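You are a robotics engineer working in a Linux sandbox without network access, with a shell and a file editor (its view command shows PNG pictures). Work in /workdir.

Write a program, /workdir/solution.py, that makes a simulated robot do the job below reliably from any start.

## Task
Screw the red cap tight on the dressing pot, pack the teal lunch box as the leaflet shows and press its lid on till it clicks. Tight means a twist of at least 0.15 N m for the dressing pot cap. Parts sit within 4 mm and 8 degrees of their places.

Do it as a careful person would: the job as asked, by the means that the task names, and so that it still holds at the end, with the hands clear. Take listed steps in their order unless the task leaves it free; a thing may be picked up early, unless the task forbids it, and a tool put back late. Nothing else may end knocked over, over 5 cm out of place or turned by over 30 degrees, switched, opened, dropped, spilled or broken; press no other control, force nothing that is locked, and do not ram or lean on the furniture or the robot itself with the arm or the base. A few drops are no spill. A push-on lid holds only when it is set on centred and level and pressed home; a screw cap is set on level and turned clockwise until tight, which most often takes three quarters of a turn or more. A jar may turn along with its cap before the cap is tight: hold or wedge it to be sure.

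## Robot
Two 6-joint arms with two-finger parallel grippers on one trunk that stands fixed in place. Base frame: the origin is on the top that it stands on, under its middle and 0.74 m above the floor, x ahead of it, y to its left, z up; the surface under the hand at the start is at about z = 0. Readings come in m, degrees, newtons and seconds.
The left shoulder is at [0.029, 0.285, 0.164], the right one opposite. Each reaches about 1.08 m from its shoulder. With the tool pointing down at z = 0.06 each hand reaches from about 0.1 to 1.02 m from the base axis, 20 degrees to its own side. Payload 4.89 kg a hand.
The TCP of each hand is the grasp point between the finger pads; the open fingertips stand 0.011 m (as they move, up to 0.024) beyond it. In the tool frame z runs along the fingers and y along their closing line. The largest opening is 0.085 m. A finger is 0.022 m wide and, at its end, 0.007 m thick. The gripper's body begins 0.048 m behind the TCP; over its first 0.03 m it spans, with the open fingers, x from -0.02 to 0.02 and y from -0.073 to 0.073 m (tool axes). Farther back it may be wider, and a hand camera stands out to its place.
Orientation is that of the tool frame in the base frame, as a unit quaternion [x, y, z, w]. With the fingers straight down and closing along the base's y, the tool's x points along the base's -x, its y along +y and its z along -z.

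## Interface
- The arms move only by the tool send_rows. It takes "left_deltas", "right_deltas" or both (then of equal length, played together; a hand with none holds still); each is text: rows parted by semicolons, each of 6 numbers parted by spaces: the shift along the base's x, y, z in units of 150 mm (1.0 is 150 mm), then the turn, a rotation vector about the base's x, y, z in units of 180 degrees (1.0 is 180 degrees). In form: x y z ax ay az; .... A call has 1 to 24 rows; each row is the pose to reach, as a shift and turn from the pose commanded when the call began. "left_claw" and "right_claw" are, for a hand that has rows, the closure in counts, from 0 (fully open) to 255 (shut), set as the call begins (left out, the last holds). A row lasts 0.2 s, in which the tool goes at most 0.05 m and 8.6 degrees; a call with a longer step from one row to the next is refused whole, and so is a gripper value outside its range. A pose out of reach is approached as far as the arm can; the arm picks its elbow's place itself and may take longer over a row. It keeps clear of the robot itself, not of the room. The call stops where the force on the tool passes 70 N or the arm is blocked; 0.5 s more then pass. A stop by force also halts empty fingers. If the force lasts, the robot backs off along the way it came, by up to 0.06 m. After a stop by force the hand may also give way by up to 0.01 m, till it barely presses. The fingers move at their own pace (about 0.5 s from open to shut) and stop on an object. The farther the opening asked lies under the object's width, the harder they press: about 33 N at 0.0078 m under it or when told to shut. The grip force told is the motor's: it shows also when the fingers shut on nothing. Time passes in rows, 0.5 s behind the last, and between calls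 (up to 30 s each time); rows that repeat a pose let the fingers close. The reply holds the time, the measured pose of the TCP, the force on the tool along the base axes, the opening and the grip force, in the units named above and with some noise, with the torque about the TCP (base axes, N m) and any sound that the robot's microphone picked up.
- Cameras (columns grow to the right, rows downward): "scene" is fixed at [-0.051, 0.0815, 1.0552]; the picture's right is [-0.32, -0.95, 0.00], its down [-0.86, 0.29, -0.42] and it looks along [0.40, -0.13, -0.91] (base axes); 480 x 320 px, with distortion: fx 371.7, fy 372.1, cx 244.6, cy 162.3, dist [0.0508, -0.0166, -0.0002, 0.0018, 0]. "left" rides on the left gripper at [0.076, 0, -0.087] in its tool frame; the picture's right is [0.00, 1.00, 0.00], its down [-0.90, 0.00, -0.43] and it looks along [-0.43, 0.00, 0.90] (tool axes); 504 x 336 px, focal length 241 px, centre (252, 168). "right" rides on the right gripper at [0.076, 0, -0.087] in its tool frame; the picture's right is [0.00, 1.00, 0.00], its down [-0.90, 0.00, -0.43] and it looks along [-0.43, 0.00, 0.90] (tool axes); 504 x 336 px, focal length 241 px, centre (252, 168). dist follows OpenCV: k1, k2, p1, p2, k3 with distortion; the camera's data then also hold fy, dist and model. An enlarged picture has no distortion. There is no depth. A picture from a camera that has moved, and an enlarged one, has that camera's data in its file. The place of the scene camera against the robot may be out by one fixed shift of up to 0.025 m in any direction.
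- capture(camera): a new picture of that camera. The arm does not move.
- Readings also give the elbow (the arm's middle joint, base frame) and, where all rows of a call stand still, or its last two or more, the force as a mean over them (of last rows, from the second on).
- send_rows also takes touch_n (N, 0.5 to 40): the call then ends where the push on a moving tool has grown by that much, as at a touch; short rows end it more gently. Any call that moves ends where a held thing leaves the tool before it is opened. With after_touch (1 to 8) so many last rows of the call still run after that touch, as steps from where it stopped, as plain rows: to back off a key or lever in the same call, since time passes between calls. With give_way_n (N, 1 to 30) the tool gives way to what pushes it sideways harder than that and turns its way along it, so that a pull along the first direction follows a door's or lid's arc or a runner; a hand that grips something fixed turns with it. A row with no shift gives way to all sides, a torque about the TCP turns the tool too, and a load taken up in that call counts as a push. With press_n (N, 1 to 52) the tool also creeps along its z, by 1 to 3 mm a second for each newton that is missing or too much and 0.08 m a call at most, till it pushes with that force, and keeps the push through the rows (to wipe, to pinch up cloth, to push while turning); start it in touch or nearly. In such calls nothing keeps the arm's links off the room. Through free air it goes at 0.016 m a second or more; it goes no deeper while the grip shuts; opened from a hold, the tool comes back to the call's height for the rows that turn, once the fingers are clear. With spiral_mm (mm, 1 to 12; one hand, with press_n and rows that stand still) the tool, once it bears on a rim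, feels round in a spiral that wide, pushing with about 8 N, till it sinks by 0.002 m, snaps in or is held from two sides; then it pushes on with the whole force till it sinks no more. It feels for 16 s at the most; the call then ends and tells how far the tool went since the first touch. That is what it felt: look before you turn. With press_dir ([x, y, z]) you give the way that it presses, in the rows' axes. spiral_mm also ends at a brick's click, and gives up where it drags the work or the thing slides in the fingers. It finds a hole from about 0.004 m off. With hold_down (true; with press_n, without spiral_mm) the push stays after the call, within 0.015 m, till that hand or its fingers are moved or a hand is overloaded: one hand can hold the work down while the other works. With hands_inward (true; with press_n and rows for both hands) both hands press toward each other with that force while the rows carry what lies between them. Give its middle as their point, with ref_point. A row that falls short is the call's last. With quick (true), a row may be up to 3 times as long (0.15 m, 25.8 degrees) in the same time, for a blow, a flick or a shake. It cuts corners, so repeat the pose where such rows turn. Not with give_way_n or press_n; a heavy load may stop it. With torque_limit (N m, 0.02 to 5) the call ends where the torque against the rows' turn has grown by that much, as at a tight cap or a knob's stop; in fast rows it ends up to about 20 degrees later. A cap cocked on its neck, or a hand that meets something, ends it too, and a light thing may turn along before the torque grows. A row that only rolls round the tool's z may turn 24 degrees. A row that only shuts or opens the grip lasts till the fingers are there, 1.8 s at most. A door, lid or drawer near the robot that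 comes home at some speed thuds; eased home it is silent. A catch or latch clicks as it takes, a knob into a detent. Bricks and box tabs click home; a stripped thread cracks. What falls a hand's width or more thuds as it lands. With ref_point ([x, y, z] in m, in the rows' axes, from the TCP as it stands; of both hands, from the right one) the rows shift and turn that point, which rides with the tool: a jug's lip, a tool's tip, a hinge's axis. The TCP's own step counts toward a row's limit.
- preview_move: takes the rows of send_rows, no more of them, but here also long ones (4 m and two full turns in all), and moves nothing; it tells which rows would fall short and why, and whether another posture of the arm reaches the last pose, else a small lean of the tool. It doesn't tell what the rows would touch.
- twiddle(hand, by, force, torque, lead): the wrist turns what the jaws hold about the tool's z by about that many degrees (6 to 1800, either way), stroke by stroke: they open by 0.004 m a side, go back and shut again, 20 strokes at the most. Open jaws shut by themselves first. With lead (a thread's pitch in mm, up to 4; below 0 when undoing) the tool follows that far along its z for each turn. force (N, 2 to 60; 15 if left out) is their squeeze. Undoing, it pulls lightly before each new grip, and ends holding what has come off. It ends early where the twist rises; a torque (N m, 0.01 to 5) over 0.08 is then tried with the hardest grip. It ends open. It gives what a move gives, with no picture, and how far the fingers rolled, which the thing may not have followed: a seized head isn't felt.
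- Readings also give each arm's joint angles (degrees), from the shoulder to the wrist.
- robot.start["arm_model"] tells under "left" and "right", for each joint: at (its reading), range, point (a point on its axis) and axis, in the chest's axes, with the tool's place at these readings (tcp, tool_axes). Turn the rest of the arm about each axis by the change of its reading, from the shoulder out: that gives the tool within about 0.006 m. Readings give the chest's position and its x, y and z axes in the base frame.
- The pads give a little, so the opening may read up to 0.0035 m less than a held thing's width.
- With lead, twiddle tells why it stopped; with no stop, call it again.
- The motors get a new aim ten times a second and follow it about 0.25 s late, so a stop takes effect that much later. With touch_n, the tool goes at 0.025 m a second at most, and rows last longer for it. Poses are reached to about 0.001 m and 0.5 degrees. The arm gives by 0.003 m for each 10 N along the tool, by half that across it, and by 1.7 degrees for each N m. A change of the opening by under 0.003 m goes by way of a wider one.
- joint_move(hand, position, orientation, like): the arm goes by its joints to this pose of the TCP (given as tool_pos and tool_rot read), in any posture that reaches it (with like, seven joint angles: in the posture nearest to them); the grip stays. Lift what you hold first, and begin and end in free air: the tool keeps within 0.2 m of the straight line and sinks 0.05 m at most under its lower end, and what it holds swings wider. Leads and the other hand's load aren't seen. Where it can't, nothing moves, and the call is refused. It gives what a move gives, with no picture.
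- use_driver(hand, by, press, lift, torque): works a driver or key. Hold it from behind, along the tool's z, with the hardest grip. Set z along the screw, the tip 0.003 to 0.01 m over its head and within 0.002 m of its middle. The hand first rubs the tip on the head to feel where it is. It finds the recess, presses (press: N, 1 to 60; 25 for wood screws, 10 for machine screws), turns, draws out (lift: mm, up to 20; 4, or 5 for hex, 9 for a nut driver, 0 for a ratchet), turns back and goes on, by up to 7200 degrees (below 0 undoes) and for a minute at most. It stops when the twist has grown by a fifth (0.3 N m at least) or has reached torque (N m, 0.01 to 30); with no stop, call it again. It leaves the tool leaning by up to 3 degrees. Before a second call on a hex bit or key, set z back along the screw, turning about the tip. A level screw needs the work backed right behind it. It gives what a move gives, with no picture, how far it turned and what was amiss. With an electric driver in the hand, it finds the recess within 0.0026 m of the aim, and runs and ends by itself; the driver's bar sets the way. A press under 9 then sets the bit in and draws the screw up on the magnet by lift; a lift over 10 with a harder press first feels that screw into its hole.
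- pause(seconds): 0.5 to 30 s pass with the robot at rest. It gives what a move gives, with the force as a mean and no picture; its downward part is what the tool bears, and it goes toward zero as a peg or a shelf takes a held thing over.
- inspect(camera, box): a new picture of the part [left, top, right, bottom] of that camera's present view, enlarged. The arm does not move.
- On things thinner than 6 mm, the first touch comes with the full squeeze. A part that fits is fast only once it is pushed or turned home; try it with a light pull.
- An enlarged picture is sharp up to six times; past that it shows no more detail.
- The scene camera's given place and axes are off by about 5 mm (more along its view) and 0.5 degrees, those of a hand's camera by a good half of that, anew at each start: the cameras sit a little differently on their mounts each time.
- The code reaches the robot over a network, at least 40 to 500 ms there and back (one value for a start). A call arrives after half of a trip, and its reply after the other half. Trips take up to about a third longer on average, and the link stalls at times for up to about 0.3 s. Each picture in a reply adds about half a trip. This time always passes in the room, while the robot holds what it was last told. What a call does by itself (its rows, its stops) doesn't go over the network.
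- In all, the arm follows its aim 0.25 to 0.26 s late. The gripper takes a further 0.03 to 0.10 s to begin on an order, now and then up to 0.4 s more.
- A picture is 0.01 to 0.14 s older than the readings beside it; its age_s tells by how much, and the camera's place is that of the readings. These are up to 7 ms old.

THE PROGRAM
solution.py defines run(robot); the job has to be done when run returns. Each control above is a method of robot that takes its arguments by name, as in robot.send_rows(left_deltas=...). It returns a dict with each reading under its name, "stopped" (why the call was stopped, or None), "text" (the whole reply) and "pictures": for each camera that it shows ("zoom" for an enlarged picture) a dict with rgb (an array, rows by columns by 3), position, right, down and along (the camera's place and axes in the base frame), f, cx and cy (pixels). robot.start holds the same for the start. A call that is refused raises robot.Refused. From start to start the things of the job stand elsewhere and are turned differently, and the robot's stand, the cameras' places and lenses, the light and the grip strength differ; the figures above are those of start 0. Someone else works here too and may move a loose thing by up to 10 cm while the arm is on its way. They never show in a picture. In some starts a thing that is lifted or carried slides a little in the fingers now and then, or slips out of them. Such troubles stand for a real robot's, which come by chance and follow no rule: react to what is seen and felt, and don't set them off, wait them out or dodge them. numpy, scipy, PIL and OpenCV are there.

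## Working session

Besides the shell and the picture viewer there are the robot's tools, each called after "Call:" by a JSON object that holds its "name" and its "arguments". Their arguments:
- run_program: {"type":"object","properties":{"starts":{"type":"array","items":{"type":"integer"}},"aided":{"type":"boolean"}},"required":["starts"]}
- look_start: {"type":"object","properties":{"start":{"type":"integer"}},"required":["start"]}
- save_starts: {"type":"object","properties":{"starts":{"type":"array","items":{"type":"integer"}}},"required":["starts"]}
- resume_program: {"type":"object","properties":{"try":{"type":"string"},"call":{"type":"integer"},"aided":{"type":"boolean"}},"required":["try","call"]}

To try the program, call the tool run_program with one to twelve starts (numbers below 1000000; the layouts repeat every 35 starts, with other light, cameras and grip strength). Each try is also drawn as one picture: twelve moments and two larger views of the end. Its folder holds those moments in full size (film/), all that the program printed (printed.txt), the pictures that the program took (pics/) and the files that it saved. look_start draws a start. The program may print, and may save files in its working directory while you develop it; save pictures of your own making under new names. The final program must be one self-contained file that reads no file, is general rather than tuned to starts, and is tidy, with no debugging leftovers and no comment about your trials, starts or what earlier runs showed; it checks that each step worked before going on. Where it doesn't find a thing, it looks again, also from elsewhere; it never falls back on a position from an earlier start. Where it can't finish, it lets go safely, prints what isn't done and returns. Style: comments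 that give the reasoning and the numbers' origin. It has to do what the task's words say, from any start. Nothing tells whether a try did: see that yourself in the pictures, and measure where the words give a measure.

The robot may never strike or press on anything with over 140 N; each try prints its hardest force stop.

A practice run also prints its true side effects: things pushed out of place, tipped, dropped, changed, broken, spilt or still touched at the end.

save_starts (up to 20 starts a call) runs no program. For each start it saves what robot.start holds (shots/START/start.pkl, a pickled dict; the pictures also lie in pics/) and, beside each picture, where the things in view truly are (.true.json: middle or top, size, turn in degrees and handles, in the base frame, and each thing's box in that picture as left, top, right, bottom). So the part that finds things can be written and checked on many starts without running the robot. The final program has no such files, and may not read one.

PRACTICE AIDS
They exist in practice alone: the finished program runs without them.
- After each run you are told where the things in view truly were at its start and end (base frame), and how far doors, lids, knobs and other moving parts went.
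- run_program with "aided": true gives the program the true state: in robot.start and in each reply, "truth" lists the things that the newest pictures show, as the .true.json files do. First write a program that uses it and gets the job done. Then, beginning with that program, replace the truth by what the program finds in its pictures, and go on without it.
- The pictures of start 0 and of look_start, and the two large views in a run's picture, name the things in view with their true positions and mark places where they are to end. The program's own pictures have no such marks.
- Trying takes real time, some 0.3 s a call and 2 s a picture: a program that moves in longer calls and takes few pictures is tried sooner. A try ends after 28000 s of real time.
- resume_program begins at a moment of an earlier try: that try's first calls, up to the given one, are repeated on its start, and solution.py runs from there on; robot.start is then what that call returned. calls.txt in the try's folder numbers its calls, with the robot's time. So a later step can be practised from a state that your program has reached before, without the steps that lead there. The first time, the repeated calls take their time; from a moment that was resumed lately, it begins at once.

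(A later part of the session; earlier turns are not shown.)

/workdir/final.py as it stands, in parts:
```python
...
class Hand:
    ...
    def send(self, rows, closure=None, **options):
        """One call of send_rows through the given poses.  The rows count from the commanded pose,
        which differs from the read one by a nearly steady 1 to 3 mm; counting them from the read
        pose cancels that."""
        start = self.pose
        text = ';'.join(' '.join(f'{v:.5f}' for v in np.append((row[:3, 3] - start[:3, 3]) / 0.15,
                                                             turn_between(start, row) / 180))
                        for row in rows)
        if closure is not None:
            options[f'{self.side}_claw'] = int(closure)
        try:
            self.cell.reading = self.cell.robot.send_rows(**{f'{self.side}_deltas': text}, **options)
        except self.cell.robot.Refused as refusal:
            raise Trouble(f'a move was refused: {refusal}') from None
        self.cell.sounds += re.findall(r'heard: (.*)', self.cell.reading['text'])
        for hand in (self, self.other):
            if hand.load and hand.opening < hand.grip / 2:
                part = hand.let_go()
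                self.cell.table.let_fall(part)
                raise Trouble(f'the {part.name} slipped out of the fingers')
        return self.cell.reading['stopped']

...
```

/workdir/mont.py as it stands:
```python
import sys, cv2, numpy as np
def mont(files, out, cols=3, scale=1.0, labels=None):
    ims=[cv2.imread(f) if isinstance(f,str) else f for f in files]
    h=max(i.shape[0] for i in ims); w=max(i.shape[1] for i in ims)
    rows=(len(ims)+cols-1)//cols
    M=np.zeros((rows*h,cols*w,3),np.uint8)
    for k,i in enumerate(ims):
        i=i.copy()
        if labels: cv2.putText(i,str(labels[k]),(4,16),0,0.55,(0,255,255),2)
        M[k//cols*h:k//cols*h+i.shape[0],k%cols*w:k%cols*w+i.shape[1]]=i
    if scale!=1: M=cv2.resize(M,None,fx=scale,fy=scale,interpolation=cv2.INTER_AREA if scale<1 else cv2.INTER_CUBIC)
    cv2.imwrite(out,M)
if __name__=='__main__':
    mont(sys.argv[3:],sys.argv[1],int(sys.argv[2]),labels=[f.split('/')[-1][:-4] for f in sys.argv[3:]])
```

```bash
cd /workdir && cat src/90_job.py
```

```text
# ---------------------------------------------------------------------------------------------
# Packing the box

FINGER_PLAY = 0.005     # how far the fingers open to let go in the box


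def lowest_clear(table, tool, opening):
    """The cells have no room for the fingers.  This is the tool's pose raised till they clear the
    walls and what is packed; the part slides the rest of the way."""
    tools = np.array([shift(Z * rise) @ tool for rise in np.arange(0, 0.04, 0.001)])
    loose = table.poses.keys() - table.packed - {BOX}
    clear = table.thing_gap(place_balls(tools, gripper_balls(opening + FINGER_PLAY)), loose, 0) > 0.0012
    return tools[np.argmax(clear) if clear.any() else -1]


def goal_in_box(hand, part, grasp):
    """The best pose at which the hand can let a part into its place: (cost, pose), or None."""
    table = hand.cell.table
    place = table.poses[BOX] @ shift(PLACES[part])
    tools = [place @ turn(Z * yaw) @ grasp for yaw in range(0, 360, 360 // (part.turns or 4))]
    goals = np.array([lowest_clear(table, tool, part.pinches[0].width) for tool in tools]) @ inverse(grasp)
    return choose_goal(hand, grasp, goals, 600 * goals[:, 2, 3] + hand.cell.whim(len(goals)))


def leans_for(part):
    """The lid is pressed on along the tool; the other parts may be held aslant, to reach further."""
    return (0,) if part is LID else (0, -15, 15, -30, 30)


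def fetch_for_box(cell, part):
    """Take a part by a grasp with which it can go to its place.  Returns the hand, and the
    part's place in the box's frame."""
    plan = fetch(cell, part, lambda plan: goal_in_box(plan.hand, part, plan.grasp), leans_for(part))
    return plan.hand, shift(PLACES[part]) @ turn(Z * yaw_of(inverse(cell.table.poses[BOX]) @ plan.goal))


def can_be_filled(cell, box):
    """Whether all that is still to be packed could be brought to the box, if it stood at a pose."""
    table, before = cell.table, cell.table.poses[BOX]
    table.note(BOX, box)
    possible = all(any(goal_in_box(hand, part, pinch_pose(part.pinches[0], 0, lean) @ turn(Z * back))
                       for lean in leans_for(part) for back in ((0, 180) if part.turns == 1 else (0,))
                       for hand in cell.hands.values())
                   for part in PLACES.keys() - table.packed)
    table.note(BOX, before)
    return possible


def draw_box(cell, move):
    """Slide the box over the table by one of its walls.  Returns whether a hand could get at one."""
    table, opening = cell.table, 0.014
    walls = [turn(Z * yaw) @ shift(Y * (BOX.size[0 if yaw % 180 else 1] - WALL) / 2) for yaw in range(0, 360, 90)]
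    grasps = [side @ pinch_pose(Pinch(WALL, BOX.size[2] - 0.012), slide) @ turn(Z * back)
              for slide in (0, -0.035, 0.035) for side in walls for back in (0, 180)]
    for hand, grasp in itertools.product(cell.hands.values(), grasps):
        tools = np.array([table.poses[BOX] @ grasp, move @ table.poses[BOX] @ grasp])
        tools = np.concatenate([tools, above(tools, opening)])
        if hand.air(tools, opening)[0].min() > 0.002 and hand.air(tools[:1], opening, floor=0)[1] > 0.002:
            hand.set_opening(opening)
            hand.go(tools[2], then=tools)
            hand.settle(tools[2])
            if hand.feel(tools[0]):
                raise Trouble('the fingers met something on their way to the box')
            hand.grasp(WALL)
            hand.feel(tools[1], 12)
            hand.set_opening(opening)
            hand.withdraw()
            return True
    return False


def bring_box_within_reach(cell):
    """Right before the mast there is no room for a hand.  Draw the box out, no further than needed."""
    table, box = cell.table, cell.table.poses[BOX]
    if can_be_filled(cell, box):
        return
    for distance, bearing in itertools.product((0.03, 0.045, 0.07), (0, 40, -40, 80, -80)):
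        move = shift(apply(turn(Z * bearing), X * distance))
        free = table.thing_gap(place_balls((move @ box)[None], BOX.balls), (BOX, *table.packed), -1) > 0.004
        if free and can_be_filled(cell, shift(-X * 0.005) @ move @ box) and draw_box(cell, move):
            cell.locate(BOX)
            return


def sight_box(hand):
    """The box's pose from right above it, or None if it does not seem to be where it was."""
    box = hand.cell.table.poses[BOX]
    view = hand.picture(BOX.around(box))
    # Its height is left a little free: that takes up what is left of the camera's error.
    spread = spreads(0.003, 0.003, 0.0015, 0.002, 0.002, 2)
    fit = confirm(BOX, [view], box, spread)
    # From so near its ends hardly show, so try whether it fits better when pushed lengthwise.
    for slide in np.arange(-0.102, 0.11, 0.012):
        pushed = confirm(BOX, [view], box @ shift(X * slide), spread)
        if pushed.share > fit.share and pushed.hits > fit.hits + 2 and gap(pushed.pose, fit.pose)[0] > 0.006:
            return None
    return shift(Z * (box - fit.pose)[2, 3]) @ fit.pose if fit.share > 0.5 else None


def put_in(cell, part):
    """Fetch a part and let it into its cell."""
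    table, just_found = cell.table, False
    hand, place = fetch_for_box(cell, part)
    for _ in range(5):
        hand.go(hand.raised(table.poses[BOX] @ place @ inverse(hand.load_pose)))
        measure_load(hand)
        if (box := sight_box(hand)) is not None:
            table.note(BOX, box)
        elif not just_found:
            before = table.poses[BOX]
            just_found = gap(cell.locate(BOX), before)[0] < 0.003
            continue
        if not part.turns:
            hand.load_pose = squared(hand.load_pose)
        seated = table.poses[BOX] @ place @ inverse(hand.load_pose)
        tool = lowest_clear(table, seated, hand.opening)
        # The touch is felt for from 6 mm above where the part, or the fingers, could meet the rim.
        hand.settle(shift(Z * max(CLUTTER - PLACES[part][2], (tool - seated)[2, 3] - 0.002) + Z * 0.006) @ seated)
        if not hand.feel(tool) and part in FLAT_PARTS:      # these hang free till they drop
            hand.settle(tool)
        if hand.pose[2, 3] < tool[2, 3] + 0.004:
            release(hand, FINGER_PLAY)
            table.poses[part] = table.poses[BOX] @ place
            return
        hand.withdraw()
        just_found = False
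    raise Trouble(f'the {part.name} does not go into its cell')


def lies_low(cell, part):
    """Feel whether a part lies on its seat; caught on a kerb or a stop, its middle is 4 mm higher."""
    hand, height = touch_top(cell, part, [apply(cell.table.place_of(part), Z * part.size[2])])
    hand.withdraw()
    return -0.003 < height < 0.002


def coax(cell, part):
    """Draw a part that is caught in its cell to its place, under a light press of the fingertips:
    by its middle or, if it lies askew, by the end that is further off.  A small circle at the
    end takes up the error of measuring."""
    pose, place = cell.table.poses[part], cell.table.place_of(part)
    handles = [Z * part.size[2] + X * part.size[0] * share for share in (0, -0.3, 0.3)]
    offsets = (apply(place, handles) - apply(pose, handles)) * [1, 1, 0]
    k = np.argmax(np.linalg.norm(offsets, axis=1) + [0.002, 0, 0])
    hand, _ = touch_top(cell, part, [apply(pose, handles[k]), apply(place, handles[k])])
    there = shift(offsets[k]) @ turned_about(shift(hand.pose[:3, 3]), hand.pose, yaw_of(inverse(pose) @ place))
    circle = [shift(apply(turn(Z * angle), X * 0.002)) @ there for angle in range(0, 361, 45)]
    hand.send([blend(hand.pose, there, share) for share in np.linspace(0, 1, 13)] + circle + [there], press_n=4)
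    hand.ease(4)
    hand.withdraw()


def misfit(table, part, pose):
    """How far a part is from its place in the box: (distance, angle)."""
    place = table.place_of(part, pose)
    offset = apply(pose, part.middle) - apply(place, part.middle)
    if part is not FORK:        # only the fork can sink below its place; of the others, that is misread
        offset[2] = max(offset[2], 0)
    return np.linalg.norm(offset), gap(pose, place)[1]


def sits_right(table, part, pose):
    """Within 4 mm and 8 degrees is asked; the rest is left for the error of measuring."""
    distance, angle = misfit(table, part, pose)
    return distance < 0.0034 and angle < 6


def seen_in_place(cell, fit):
    """Whether a look into the box, or failing that a closer one, shows a part in its place."""
    return (fit.share > 0.5 and sits_right(cell.table, fit.part, fit.pose)
            or sits_right(cell.table, fit.part, cell.locate(fit.part)))


def is_packed(cell, part):
    """The ice brick shows badly in the box's shade, but lies low only between its kerbs."""
    fit, = cell.look_into_box([part])
    return (part is ICE or seen_in_place(cell, fit)) and (part not in FLAT_PARTS or lies_low(cell, part))


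def pack(cell, part):
    """Get a part into its place, from the table or from where it is caught in the box."""
    table = cell.table
    table.packed.discard(part)
    if cell.setbacks:
        cell.locate(BOX)
    bring_box_within_reach(cell)
    pose = cell.locate(part)
    distance, angle = misfit(table, part, pose)
    if not table.over_box(pose) or angle > 45 or tilt_of(pose) > 20 or distance > 0.008 and find_grasps(cell, part):
        put_in(cell, part)
    elif cell.setbacks > 1 or not sits_right(table, part, pose):
        coax(cell, part)
    if not is_packed(cell, part):
        raise Trouble(f'the {part.name} does not sit in its place')
    table.packed.add(part)


def check_packing(cell):
    """A last look at what lies on top, before the lid hides it."""
    if cell.setbacks:
        cell.locate(BOX)
    for fit in cell.look_into_box(CONTENTS[1:]):
        if not seen_in_place(cell, fit):
            pack(cell, fit.part)


def seat_lid(hand, seated):
    """Lower the lid over the box's rim.  Centred, it first bears 2 mm above its seat; on the rim
    10 mm, and 5 mm if only one side has gone down."""
    for _ in range(6):
        hand.settle(shift(Z * 0.013) @ seated)
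        if not hand.feel(shift(-Z * 0.01) @ seated):
            raise Trouble('the box is not under the lid')
        # A touch on the rim tells the height better than the camera did.
        centred = max(seated[2, 3] + 0.0032, min(hand.pose[2, 3] - 0.0065, seated[2, 3] + 0.005))
        if hand.pose[2, 3] > centred:
            hand.send([hand.pose] * 4, press_n=10, spiral_mm=4)
        if hand.pose[2, 3] < centred:
            return
        seated = shift((hand.pose - seated)[:3, 3] * [1, 1, 0]) @ seated
    raise Trouble('the lid does not go over the rim')


def press_lid_on(cell):
    """Set the lid on by its handle, and press till the click is heard."""
    table = cell.table
    if cell.setbacks:       # if it lies on the box, it comes off again: it may have disturbed the parts
        cell.locate(LID)
        arrange(cell, LID, lambda: not table.over_box(table.poses[LID], 0.06)
                or apply(table.poses[LID], LID.corners)[:, 2].max() < CLUTTER)
        check_packing(cell)
        bring_box_within_reach(cell)
    cell.locate(LID)
    hand, place = fetch_for_box(cell, LID)
    hand.go(hand.raised(table.poses[BOX] @ place @ inverse(hand.load_pose)))
    measure_load(hand)
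    cell.sounds.clear()
    seat_lid(hand, table.poses[BOX] @ place @ inverse(hand.load_pose))
    # It snaps at about 20 N.  The push goes well past that, so that it is home all round.
    for force in (15, 25, 35, 45):
        hand.send([hand.pose] * 6, press_n=force)
        clicked = any('snap' in sound or 'click' in sound for sound in cell.sounds)
        if clicked and force >= 35:
            break
    hand.ease(force)
    if not clicked:
        raise Trouble('the lid does not click')
    table.packed.add(LID)
    release(hand, LETTING_GO)


def close_box(cell):
    """Put the lid on, and see that it sits square."""
    if LID not in cell.table.packed:
        press_lid_on(cell)
    fit, = cell.look_into_box([LID])
    if fit.share < 0.5 or not sits_right(cell.table, LID, fit.pose):
        raise Trouble('the lid has clicked, but is not seen to sit square on the box')


# ---------------------------------------------------------------------------------------------
# The job

def recover(cell):
    """Get the hands empty and up out of the clutter."""
    for hand in cell.hands.values():
        if not hand.load:
            if hand.read('grip_force') > 3:
                hand.set_opening(hand.opening + 0.012)
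            hand.withdraw()
    for hand in cell.hands.values():
        if hand.load:
            set_aside(cell, hand)


def lower_loads(cell):
    """The last resort, if no free place can be reached: lower what is held till it touches, and let go."""
    for hand in cell.hands.values():
        if hand.load:
            with suppress(Trouble):
                hand.feel(shift(-Z * hand.pose[2, 3]) @ hand.pose)
                release(hand, LETTING_GO)


def persist(cell, step, *arguments):
    """Try a step till it works, each time from a new look.  Returns whether it did."""
    for cell.setbacks in range(12):
        try:
            recover(cell)
            if cell.setbacks % 3 == 2:
                cell.survey()
            step(cell, *arguments)
            return True
        except Trouble as trouble:
            print(f'Setback: {trouble}.')
        except (ArithmeticError, LookupError, ValueError, cv2.error, cell.robot.Refused) as error:
            print(f'Setback: a measurement could not be used ({error!r}).')
    return False


def run(robot):
    cell = Cell(robot)
    steps = [('find the parts', Cell.explore), ('screw the cap tight', cap_pot)]
    steps += [(f'pack the {part.name}', pack, part) for part in CONTENTS]
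    steps += [('check the packing', check_packing), ('press the lid on', close_box)]
    while steps and persist(cell, *steps[0][1:]):
        steps.pop(0)
    if not persist(cell, recover):
        lower_loads(cell)
    print('Not done: ' + ', '.join(step[0] for step in steps) + '.' if steps else 'The lunch box is packed and shut.')
```

View /workdir/runs/047_start364/film.png

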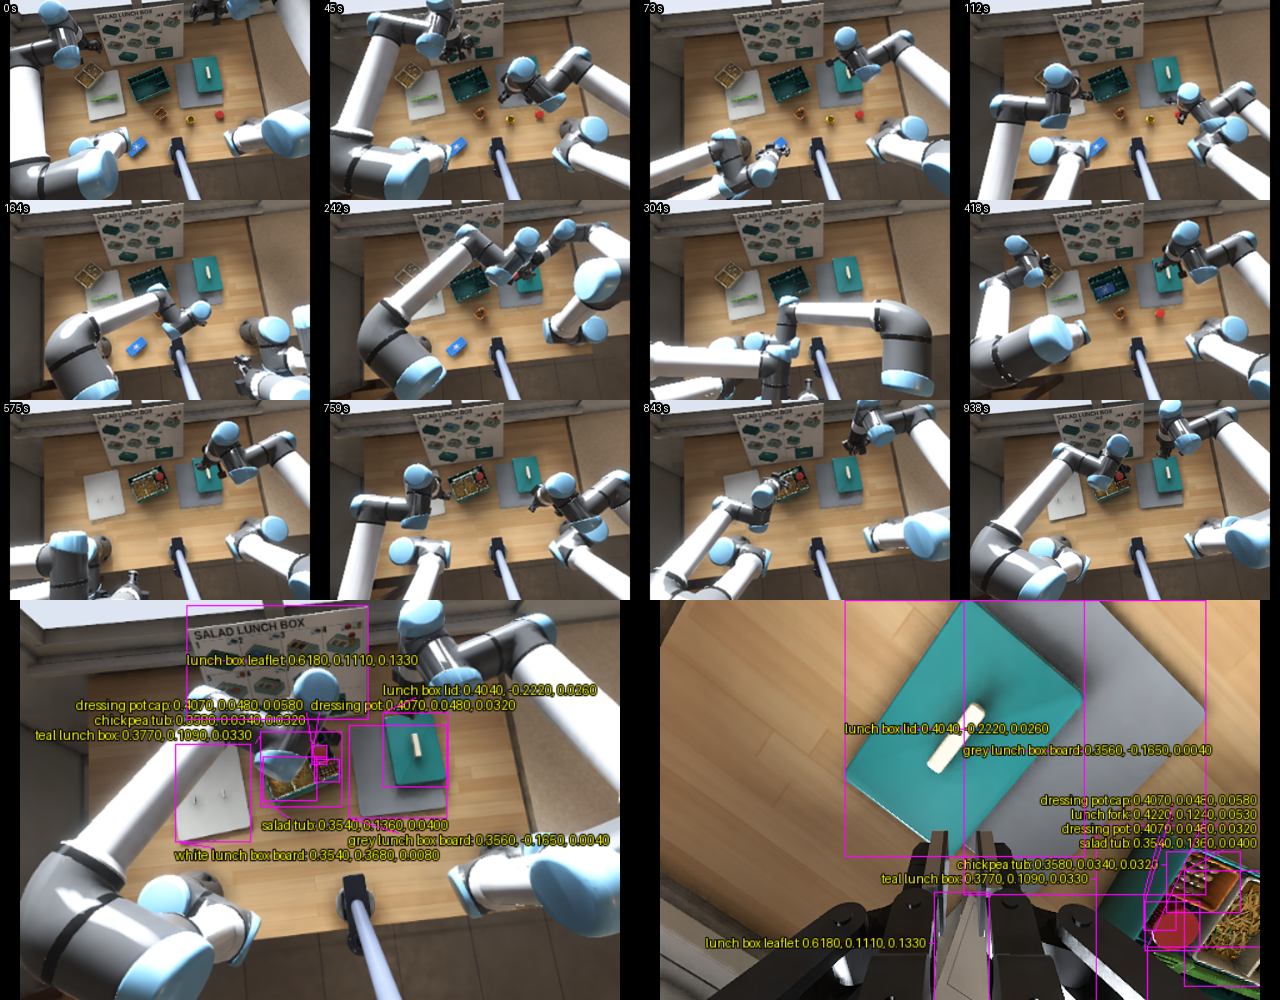

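```bash
cd /workdir && cat off.py | head -60; ls runs/047_start364/pics | grep png | awk -F_ '$1>=335' | tr '\n' ' '; sed -n 460,620p runs/047_start364/calls.txt | tr '\n' ';' | sed 's/send_rows/R/g'
```

```text
import glob,pickle,sys,time
exec(''.join(open(f).read() for f in sorted(glob.glob('/workdir/src/*.py'))))
from mont import mont
np.set_printoptions(linewidth=250,suppress=True)
NAMES={'teal lunch box':BOX,'ice brick':ICE,'salad tub':SALAD,'chickpea tub':CHICKPEAS,'dressing pot':POT,'lunch fork':FORK,'dressing pot cap':CAP,'lunch box lid':LID}
TN={v:k for k,v in NAMES.items()}; TN[CAPPED_POT]='dressing pot'
BYNAME={p.name:p for p in list(NAMES.values())+[CAPPED_POT,LEAFLET,*BOARDS]}
class Fake: pass
def setpose(c,side,T,op):
    c.reading[side+'_tool_pos']=T[:3,3]; c.reading[side+'_tool_rot']=Rotation.from_matrix(T[:3,:3]).as_quat(); c.reading[side+'_opening']=op
def load(f):
    d=pickle.load(open(f,'rb')); c=Fake(); c.reading={}; c.table=Table(); c.hands={s:Hand(c,s) for s in('left','right')}
    for l in d['log']:
        h=c.hands[l['hand']]; setpose(c,h.side,l['pose'],l['opening']); setpose(c,h.other.side,l['other'],l.get('other_opening',0.085)); l['view']=View(h,l['pic'])
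        if 'mount' in l: h.mount=l['mount']
    return c,d['log'],d.get('truth')
def views(run,tag=None,part=None,ids=None):
    d=pickle.load(open(f'/workdir/runs/{run}/views.pkl' if '/' not in run else run+'/views.pkl','rb')); H={}
    for s,m in d['mounts'].items(): H[s]=Fake(); H[s].mount=m
    out=[]
    for r in d['views']:
        if (ids and r['id']+1 not in ids) or (tag and r['tag']!=tag) or (part and r['part']!=part.name): continue
        v=View.__new__(View); v.__dict__.update(r); v.hand=H[r['side']]; v.things={BYNAME[k]:t for k,t in r['things'].items()}
        v.raw=cv2.imdecode(r['png'],1); v.rgb=cv2.GaussianBlur(v.raw.astype(np.float32),(0,0),0.6)*r['gains']; v.rgb=v.rgb.clip(0,255*r['gains'].min()); out.append(v)
    return out
def tpose(t):
    p=NAMES[t['name']]; T=shift(t['centre'])@turn(Z*t['yaw'])
    if t['tilt']>60: T=T@turn(X*90)
    return T@shift(-p.middle)
def img(v): return np.clip(v.rgb[:,:,::-1],0,255).astype(np.uint8).copy()
def draw(v,part,pose,reach=0.0012,up=1):
    im=img(v)
    if up>1: im=cv2.resize(im,None,fx=up,fy=up,interpolation=cv2.INTER_CUBIC)
    def dot(p,c): cv2.circle(im,(int(((p[0]+.5)*up-.5)*16),int(((p[1]+.5)*up-.5)*16)),14,c,-1,cv2.LINE_AA,4)
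    al=[p for _,p,_ in outline_points(v,part,pose)]+[np.linspace(a,b,2+int(np.linalg.norm(b-a)/0.006)) for a,b in part.ridges]
    P=apply(pose,np.vstack(al))
    for p,s in zip(v.project(P).clip(-1e3,2e3),v.shows(P)&~v.crosses(v.things.keys()-{part},P)): dot(p,(255,0,255) if s else (255,255,255))
    pts,pl,_=find_edges(v,part,pose,reach)
    if len(pts):
        m=(pl*apply(inverse(v.camera),apply(pose,pts))).sum(1)
        for p,e in zip(v.project(apply(pose,pts)),m): dot(p,(0,0,0) if abs(e)<max(1,0.0008/v.pixel_size(pose[:3,3])) else (0,0,255))
    return im
STARTS=(0,1,2,4,6,7,8,11,13,15,17,20)
def recal(V):
    """recompute the mounts from the last calibration views"""
    out={}
    for side in('right','left'):
        W=[v for v in V if v.tag=='calibrate' and v.side==side][-5:]; W=W[1:]; h=W[0].hand; t=W[-1].truth['teal lunch box']
        h.mount=np.eye(4); f=Fit(BOX,W,tpose(t),ON_THE_TABLE,hand=h); out[side]=(f,W,h)
    return out
344_right.png 347_zoom.png 349_left.png 350_zoom.png 353_left.png 354_zoom.png 358_zoom.png 367_zoom.png 368_left.png 378_left.png 381_zoom.png 383_left.png 384_zoom.png 386_left.png 387_zoom.png 393_zoom.png 405_right.png 406_right.png 414_zoom.png 416_zoom.png 418_left.png 419_zoom.png 421_left.png 422_zoom.png 424_left.png 425_zoom.png 427_left.png 428_zoom.png 430_left.png 431_zoom.png 433_left.png 434_zoom.png 437_right.png 438_zoom.png 440_right.png 441_zoom.png 443_left.png 444_zoom.png 446_left.png 447_zoom.png 449_left.png 450_left.png 453_left.png 454_zoom.png 456_left.png 457_zoom.png 459_left.png 460_zoom.png 463_left.png 464_zoom.png 466_left.png 467_zoom.png 469_left.png 470_zoom.png 472_left.png 473_zoom.png 475_left.png 476_zoom.png 478_left.png 479_zoom.png 481_left.png 482_zoom.png 484_left.png 485_zoom.png 497_zoom.png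 499_left.png 501_left.png 502_zoom.png 504_left.png 505_zoom.png 508_right.png 509_zoom.png 512_right.png 513_zoom.png 515_left.png 516_zoom.png 518_left.png 519_zoom.png 521_left.png 522_zoom.png 525_right.png 526_zoom.png 529_left.png 530_zoom.png 532_left.png 533_zoom.png 535_left.png 536_zoom.png 540_right.png 541_zoom.png 543_left.png 544_zoom.png 547_left.png 548_zoom.png 550_left.png 551_zoom.png 554_right.png 555_zoom.png 558_left.png 559_zoom.png 561_left.png 562_zoom.png 572_zoom.png 574_zoom.png 576_left.png 577_zoom.png 579_left.png 580_zoom.png 582_left.png 583_zoom.png 585_left.png 586_zoom.png 589_right.png 590_zoom.png 592_right.png 593_zoom.png 595_left.png 596_zoom.png 599_left.png 600_zoom.png 602_left.png 603_zoom.png 605_left.png 606_zoom.png 608_left.png 609_zoom.png 611_left.png 612_zoom.png 614_left.png 615_zoom.png 618_right.png 619_zoom.png 621_left.png 622_zoom.png 625_left.png 626_zoom.png 628_left.png 629_zoom.png 632_left.png 633_zoom.png 635_left.png 636_zoom.png 639_left.png 640_zoom.png 642_left.png 643_zoom.png 645_left.png 646_zoom.png 648_right.png 649_zoom.png 651_right.png 652_right.png 654_left.png 655_zoom.png 657_left.png 658_zoom.png 660_left.png 661_left.png 663_left.png 664_zoom.png 666_left.png 667_zoom.png 670_left.png 671_zoom.png 460 712.2 s R;461 712.4 s capture;462 712.7 s inspect;463 717.3 s R;464 717.5 s capture;465 717.8 s inspect;466 719.8 s R;467 720.0 s capture;468 720.6 s inspect;469 723.5 s R;470 723.6 s capture;471 724.1 s inspect;472 727.7 s R;473 727.9 s capture;474 728.4 s inspect;475 733.1 s R;476 735.6 s R;477 735.8 s capture;478 736.3 s inspect;479 740.9 s R;480 743.5 s R;481 743.6 s capture;482 744.3 s inspect;483 746.5 s R;484 746.7 s capture;485 747.2 s inspect;486 753.9 s R;487 754.0 s capture;488 754.6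 s inspect;489 759.3 s R;490 761.7 s R;491 761.9 s capture;492 762.4 s inspect;493 764.8 s R;494 765.0 s capture;495 765.5 s inspect;496 768.9 s R;497 770.8 s R;498 770.9 s capture;499 771.4 s inspect;500 778.2 s R;501 778.3 s capture;502 778.8 s inspect;503 783.5 s R;504 786.0 s R;505 786.1 s capture;506 786.6 s inspect;507 789.4 s R;508 792.2 s R;509 792.3 s capture;510 793.0 s inspect;511 797.2 s R;512 797.3 s capture;513 797.8 s inspect;514 799.5 s R;515 802.7 s R;516 805.0 s R;517 806.1 s R;518 811.3 s R;519 812.2 s R;520 813.4 s R;521 815.0 s R;522 815.1 s inspect;523 818.7 s R;524 818.9 s inspect;525 820.0 s R;526 820.1 s capture;527 820.9 s inspect;528 822.6 s R;529 822.7 s capture;530 823.2 s inspect;531 826.8 s R;532 827.0 s capture;533 827.5 s inspect;534 829.1 s R;535 829.3 s capture;536 829.8 s inspect;537 833.2 s R;538 834.8 s R;539 834.9 s capture;540 835.4 s inspect;541 837.5 s R;542 837.7 s capture;543 838.0 s inspect;544 840.2 s R;545 840.3 s capture;546 840.9 s inspect;547 843.4 s R;548 843.5 s capture;549 844.1 s inspect;550 848.1 s R;551 848.2 s capture;552 848.8 s inspect;553 851.5 s R;554 851.6 s capture;555 852.0 s inspect;556 854.7 s R;557 854.9 s capture;558 855.5 s inspect;559 858.9 s R;560 859.0 s capture;561 859.5 s inspect;562 864.6 s R;563 864.7 s capture;564 865.3 s inspect;565 867.3 s R;566 870.6 s R;567 870.7 s capture;568 871.2 s inspect;569 873.4 s R;570 873.6 s capture;571 874.2 s inspect;572 877.0 s R;573 879.9 s R;574 880.0 s capture;575 880.5 s inspect;576 883.7 s R;577 883.9 s capture;578 884.5 s inspect;579 888.1 s R;580 888.2 s capture;581 888.7 s inspect;582 892.9 s R;583 893.0 s capture;584 893.6 s inspect;585 895.3 s R;586 897.7 s R;587 897.9 s capture;588 898.4 s inspect;589 900.7 s R;590 900.9 s capture;591 901.5 s inspect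;592 904.1 s R;593 904.2 s capture;594 904.7 s inspect;595 910.4 s R;596 910.5 s capture;597 910.9 s inspect;598 912.8 s R;599 912.9 s capture;600 913.3 s capture;601 916.4 s R;602 916.5 s capture;603 917.2 s inspect;604 921.4 s R;605 921.5 s capture;606 922.1 s inspect;607 925.7 s R;608 925.8 s capture;609 926.5 s capture;610 931.1 s R;611 931.3 s capture;612 931.9 s inspect;613 933.6 s R;614 933.8 s capture;615 934.4 s inspect;616 937.5 s R;617 937.6 s capture;618 938.1 s inspect;
```

```bash
cd /workdir && cat src/70_handle.py
```

```text
# ---------------------------------------------------------------------------------------------
# Taking things up and setting them down

PAD = 0.008         # the pads bear on a thing about this far behind the fingertips
STEEPEST = 52       # the tool leans no more than this near the table
RESERVE = 0.005     # what the margins to the robot's own body have to spare, for a cramped place
LETTING_GO = 0.014  # how far the fingers open to let go where there is room

# pose: the part's, as one of its look-alike turns.  grasp: the tool's pose in that frame.
Plan = namedtuple('Plan', 'cost hand part pose grasp width opening goal', defaults=[None])


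def pinch_pose(pinch, slide=0.0, lean=0.0):
    """The tool's pose over a resting part; leaning, it keeps the finger's lower corner at the tips' height."""
    height = pinch.tips + PAD * abs(np.cos(np.radians(lean))) + 0.011 * abs(np.sin(np.radians(lean)))
    return turn(Z * pinch.yaw) @ pointing_down([slide, 0, height], 0, lean) @ shift(Z * (PAD - fingertip(pinch.width)))


def above(tool, opening):
    """Tool poses drawn back along their own line till the empty hand is above the clutter."""
    balls = place_balls(tool, gripper_balls(opening))
    rise = np.maximum(CLUTTER + WAY_MARGIN + 0.002 - (balls[..., 2] - balls[..., 3]).min(1), 0.04)
    tool = tool.copy()
    tool[:, :3, 3] -= tool[:, :3, 2] * (rise / np.maximum(-tool[:, 2, 2], 0.5))[:, None]
    return tool


def find_grasps(cell, part, leans=None):
    """The clear ways to take a part where it lies, the best first.  With leans given, only the
    pinch that it is packed by counts, with the tool leaning from the part's top by one of them."""
    pose = cell.table.poses[part]
    if not part.turns and tilt_of(pose) > 3:
        level = apply(inverse(pose), pose[:3, 3] + np.cross(Z, pose[:3, 2]))
        pose = pose @ turn(Z * np.degrees(np.arctan2(-level[0], level[1])))
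    poses = [pose @ turn(Z * angle) for angle in range(0, 360, 360 // part.turns if part.turns else 15)]
    plans = []
    daring = not leans and cell.setbacks % 4 > 1    # after two setbacks, two tries with shallow and tight grasps too
    for rank, pinch in enumerate(part.pinches[:1] if leans else part.pinches):
        width, upright = pinch.width, inverse(part.resting(pinch.rest))
        grasps = [((0.4 if leans else 0.06) * abs(lean) + 150 * abs(slide) + 1000 * short + rank,
                   upright @ pinch_pose(pinch, slide, lean) @ turn(Z * back) @ shift(-Z * short))
                  for back in ((0, 180) if part.turns == 1 else (0,)) for slide in pinch.slides
                  for lean in leans or range(-180, 180, 15)
                  for short in ((0, 0.005) if daring and pinch.tips > 0.01 else (0,))]
        options = [(cost, pose, grasp) for cost, grasp in grasps
                   if block_gap(place_balls(grasp[None], PALM), shift(part.middle), part.size / 2) > 0
                   for pose in poses if angle_between((pose @ grasp)[:3, 2], -Z) < STEEPEST]
        if not options:
            continue
        tools = np.array([pose @ grasp for _, pose, grasp in options])
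        # The fingers open as wide as the neighbours allow.  The hand must be clear when shut, when
        # open, when it has lifted the part, and all along its way in.
        for hand, play in itertools.product(cell.hands.values(), (0.024, 0.014, 0.005 if daring else 0.008)):
            opening = min(width + play, FULL_OPENING)
            high = above(tools, opening)
            checks = [hand.air(tools, width, (part,), 0), hand.air(tools, opening, (part,), 0),
                      hand.air(shift(Z * 0.085) @ tools, width, (part,), 0)]
            checks += [hand.air(tools + (high - tools) * share, opening, (part,), 0) for share in (0.25, 0.5, 1)]
            body, things = np.min(checks, 0)
            costs = (cell.whim(len(tools)) - 120 * play - 100 * np.minimum(body, 0.03) - 400 * np.minimum(things, 0.006)
                     + 8 * np.linalg.norm(tools[:, :3, 3] - hand.foot, axis=1) + 20 * tools[:, 2, 1] ** 2)
            plans += [Plan(options[k][0] + costs[k], hand, part, *options[k][1:], width, opening)
                      for k in np.flatnonzero((body > -RESERVE * daring) & (things > (-0.002 if daring else 0.0005)))]
    return sorted(plans, key=lambda plan: plan.cost)


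def choose_goal(hand, grasp, goals, costs, release=None):
    """Of some poses for a part, the cheapest that the hand can bring it to: (cost, pose), or None.
    release: (part, opening), if the opened fingers are to be checked against the things there."""
    tools = goals @ grasp
    order = np.flatnonzero(-tools[:, 2, 2] > np.cos(np.radians(STEEPEST)))
    order = order[np.argsort(costs[order])[:300]]
    if not len(order):
        return None
    tools, (part, opening) = tools[order], release or (None, 0.05)
    if hand.load:       # it may have slid up between the fingers; it is then let go when their tips touch
        tools = shift(Z * 0.012) @ tools
    (body, things), high = hand.air(tools, opening, (part,), 0), hand.air(above(tools, opening), opening)
    body = np.min([body, high[0], hand.air(shift(Z * 0.085) @ tools, opening)[0]], 0)
    good = (body > 0.002) & (high[1] > 0.01) & ((things > 0.0005) | (release is None))
    totals = np.where(good, costs[order] - 100 * np.minimum(body, 0.03), np.inf)
    return (totals.min(), goals[order[totals.argmin()]]) if totals.min() < np.inf else None


def best_plan(plans, goal_for):
    """The cheapest of the first few grasps that have a goal, or None."""
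    found = []
    for plan in plans[:400]:
        if goal := goal_for(plan):
            found.append(plan._replace(cost=plan.cost + goal[0], goal=goal[1]))
        if len(found) == 10:
            break
    return min(found, key=lambda plan: plan.cost, default=None)


def pick(cell, plan):
    """Take a part up, after a last look from right above it."""
    hand, part = plan.hand, plan.part
    hand.set_opening(plan.opening)
    hand.go(above((plan.pose @ plan.grasp)[None], plan.opening)[0], then=[plan.pose @ plan.grasp])
    fit = confirm(part, [hand.picture(part.around(plan.pose, 0.012))], plan.pose)
    if fit.share < STILL_THERE or gap(fit.pose, plan.pose)[0] > 0.005:
        raise Trouble(f'the {part.name} has moved')
    tool = fit.pose @ plan.grasp
    hand.settle(above(tool[None], plan.opening)[0])
    if hand.feel(tool, 5) and gap(hand.pose, tool)[0] > (0.007 if cell.setbacks > 2 else 0.003):
        raise Trouble(f'the fingers met something on their way to the {part.name}')
    hand.grasp(plan.width)
    hand.take(part, fit.pose)
    hand.withdraw()


def measure_load(hand, views=()):
    """Measure how the part lies in the fingers: it may have slid or swung about the pads."""
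    part, guess = hand.load, hand.pose @ hand.load_pose
    views = [hand.picture(part.around(guess, 0.012)), *views]
    pads = hand.pose @ shift(Z * (fingertip(hand.opening) - PAD))
    # The fork is too light to swing, and its slim outline would hardly tell if it did.
    best = confirm(part, views, guess, IN_THE_FINGERS / ([1, 1, 1.5, 1, 8, 1] if part is FORK else 1), pads)
    for swing in (0, -15, 15, -30, 30):
        if best.share < 0.75 and part is not FORK:
            swung = pads @ turn(Y * swing) @ inverse(pads) @ guess
            fit = Fit(part, views, swung, SHAKEN, FAR_REACH, pads, expected=True)
            best = fit if fit.share > best.share + 0.05 else best
    if best.share < STILL_THERE:
        raise Trouble(f'the {part.name} does not lie in the fingers as it should')
    hand.load_pose = inverse(hand.pose) @ best.pose


def squared(load_pose):
    """The pose of a round part in the fingers, turned about its axis to face as its pinch does."""
    closing = load_pose[1, :3]
    return load_pose @ turn(Z * np.degrees(np.arctan2(-closing[0], closing[1])))


def release(hand, play):
    """Open the fingers by a little, and leave."""
    hand.set_opening(hand.opening + play)
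    hand.let_go()
    hand.withdraw()


def set_down(hand, goal):
    """Lower the load from above a free place until it touches, and let go."""
    tool = goal @ inverse(hand.load_pose)
    hand.settle(hand.raised(tool))
    hand.feel(shift(-Z * 0.02) @ tool)
    release(hand, LETTING_GO)


def set_aside(cell, hand):
    """Put what the hand holds on a free place nearby."""
    part = hand.load
    hand.withdraw()
    with suppress(Trouble):     # unmeasured, the touch will still find the table
        measure_load(hand)
    for rest in part.rests:
        places = cell.table.free_places(part, hand, rest, hand.pose[:3, 3])
        if goal := choose_goal(hand, inverse(hand.load_pose), *places, (part, hand.opening + LETTING_GO)):
            hand.go(hand.raised(goal[1] @ inverse(hand.load_pose)))
            return set_down(hand, goal[1])
    raise Trouble(f'there is no free place for the {part.name}')


def touch_top(cell, part, points, cramped=False):
    """Set the shut fingers of a hand lightly on a part, at the first of some points that it has
    to be able to reach.  Returns the hand, and how far above that point its fingertips stopped.
    In a cramped place the hand may lean further, and sideways too, where the fingers are slimmest."""
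    leans = [0 * Y, -15 * Y, 15 * Y] + cramped * [-30 * Y, 30 * Y, -20 * X, 20 * X, -35 * X, 35 * X]
    tools = np.array([[pointing_down(point, yaw_of(cell.table.poses[BOX]) + yaw) @ turn(lean)
                       for yaw in range(0, 360, 30 if cramped else 90) for lean in leans] for point in points])
    tools = tools @ shift(-Z * fingertip(0))
    tools[..., 2, 3] += np.abs(tools[..., 2, :2]) @ [0.011, 0.007]      # the tips bear with their lowest edge
    options = []
    for hand in cell.hands.values():
        body, things = np.min([hand.air(poses, 0, (part,), 0) for low in tools for poses in (low, above(low, 0))], 0)
        costs = cell.whim(len(body)) - 8000 * np.minimum(things, 0.004) - 3000 * np.minimum(body, 0)
        options += [(costs[k] + hand.effort(tools[0, k]) - tilt_of(tools[0, k]), hand, tools[0, k])
                    for k in np.flatnonzero((body > -RESERVE) & (things > -0.002) if cramped else body > 0)]
    if not options:
        raise NoWay(f'no hand can reach the {part.name}')
    _, hand, tool = min(options, key=lambda option: option[0])
    hand.set_opening(0)
    hand.go(above(tool[None], 0)[0], then=[tool])
    if not hand.feel(shift(Z * 0.008) @ tool, 3):
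        hand.feel(shift(-Z * 0.008) @ tool, 3)
    return hand, (hand.pose - tool)[2, 3]


def draw_clear(cell, part):
    """Where the fingers cannot get round a part, draw it out under their tips: away from its
    neighbours, and toward the middle of the table."""
    table, pose = cell.table, cell.table.poses[part]
    # The tips go to where the upright through its middle leaves it.
    top = apply(pose, part.middle) + Z * np.min(part.size / 2 / (np.abs(pose[2, :3]) + 1e-9))
    top[2] = min(top[2], apply(pose, part.hull)[:, 2].max())
    moves = np.array([apply(turn(Z * bearing), X * 0.05) for bearing in range(0, 360, 20)])
    ways = [place_balls(np.array([shift(move * share) for move in moves]) @ pose, part.balls)
            for share in (0.3, 0.6, 1)]
    free = np.min([table.thing_gap(balls, (part,), -1) for balls in ways], 0) > -0.003     # it may begin in touch
    free &= not table.over_box(pose)
    costs = (100 * np.linalg.norm(top + moves - (table.landmark - X * 0.2), axis=1) + cell.whim(len(moves)) / 3
             - 200 * np.minimum(table.thing_gap(ways[-1], (part, *BOARDS), -1), 0.04))
    # If the middle is out of reach, they go as far ahead as does not tip the part, even at a friction of 0.7.
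    furthest = max(0, part.size[1] / 2 - 0.7 * (top[2] - lowest(part, pose)))
    for ahead, move in itertools.product(np.unique([0, furthest]), moves[free][np.argsort(costs[free])]):
        with suppress(NoWay):
            hand, height = touch_top(cell, part, top + unit(move) * ahead + np.outer([0, 0.5, 1], move), cramped=True)
            break
    else:
        raise Trouble(f'the {part.name} cannot be moved to where it is needed')
    if not -0.007 < height < 0.005:     # the handle of a fork on its edge is 5 mm lower than its head
        raise Trouble(f'the fingertips find no hold on the {part.name}')
    hand.send([shift(move * share) @ hand.pose for share in np.linspace(0, 1, 24)], press_n=5, press_dir=[0, 0, -1])
    hand.ease(5)
    hand.withdraw()


def can_be_stood_up(cell, part):
    """Whether a lying part has a grasp that leans far enough toward its top to set it down upright."""
    return any(angle_between(plan.grasp[:3, 2], -Z) < STEEPEST for plan in find_grasps(cell, part))


def plan_move(cell, part, find):
    """A plan to move a part to a free place near the box, where both hands have room, or None.  It
    is to lie upright there so that find() succeeds, or else so that it falls flat or that the next
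    move can stand it up."""
    poses, grasps = cell.table.poses, find_grasps(cell, part)
    pose = poses[part]
    for rest in part.rests:
        places = {hand: cell.table.free_places(part, hand, rest, poses[BOX][:3, 3]) for hand in cell.hands.values()}
        useless = pose
        for _ in range(10):
            for goals, costs in places.values():    # near a useless pose, and facing its way, it is no better off
                near = np.linalg.norm((goals - useless)[:, :2, 3], axis=1) < 0.07
                costs[near & (goals[:, :3, 2] @ useless[:3, 2] > 0.7)] = np.inf
            plan = best_plan(grasps, lambda plan: choose_goal(plan.hand, plan.grasp, *places[plan.hand],
                                                              (part, plan.width + LETTING_GO)))
            if not plan:
                break
            poses[part] = plan.goal
            usable = (not part.sides or can_be_stood_up(cell, part)) if rest.any() else find()
            poses[part] = pose
            if usable:
                return plan
            useless = plan.goal
    return None


def arrange(cell, part, find):
    """Return the way to do the next step that find() gives.  While there is none, because the part
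    has toppled or lies awkwardly, move it."""
    for _ in range(5):
        if found := find():
            return found
        if plan := plan_move(cell, part, find):
            pick(cell, plan)
            plan.hand.go(plan.hand.raised(plan.goal @ plan.grasp))
            measure_load(plan.hand)
            set_down(plan.hand, plan.goal)
        else:
            draw_clear(cell, part)
        cell.locate(part)
    raise Trouble(f'the {part.name} does not come to lie as it is needed')


def fetch(cell, part, goal_for, leans=(0,)):
    """Take a part from its top, by a grasp that has a goal.  Returns the plan."""
    plan = arrange(cell, part, lambda: best_plan(find_grasps(cell, part, leans), goal_for))
    pick(cell, plan)
    return plan
```

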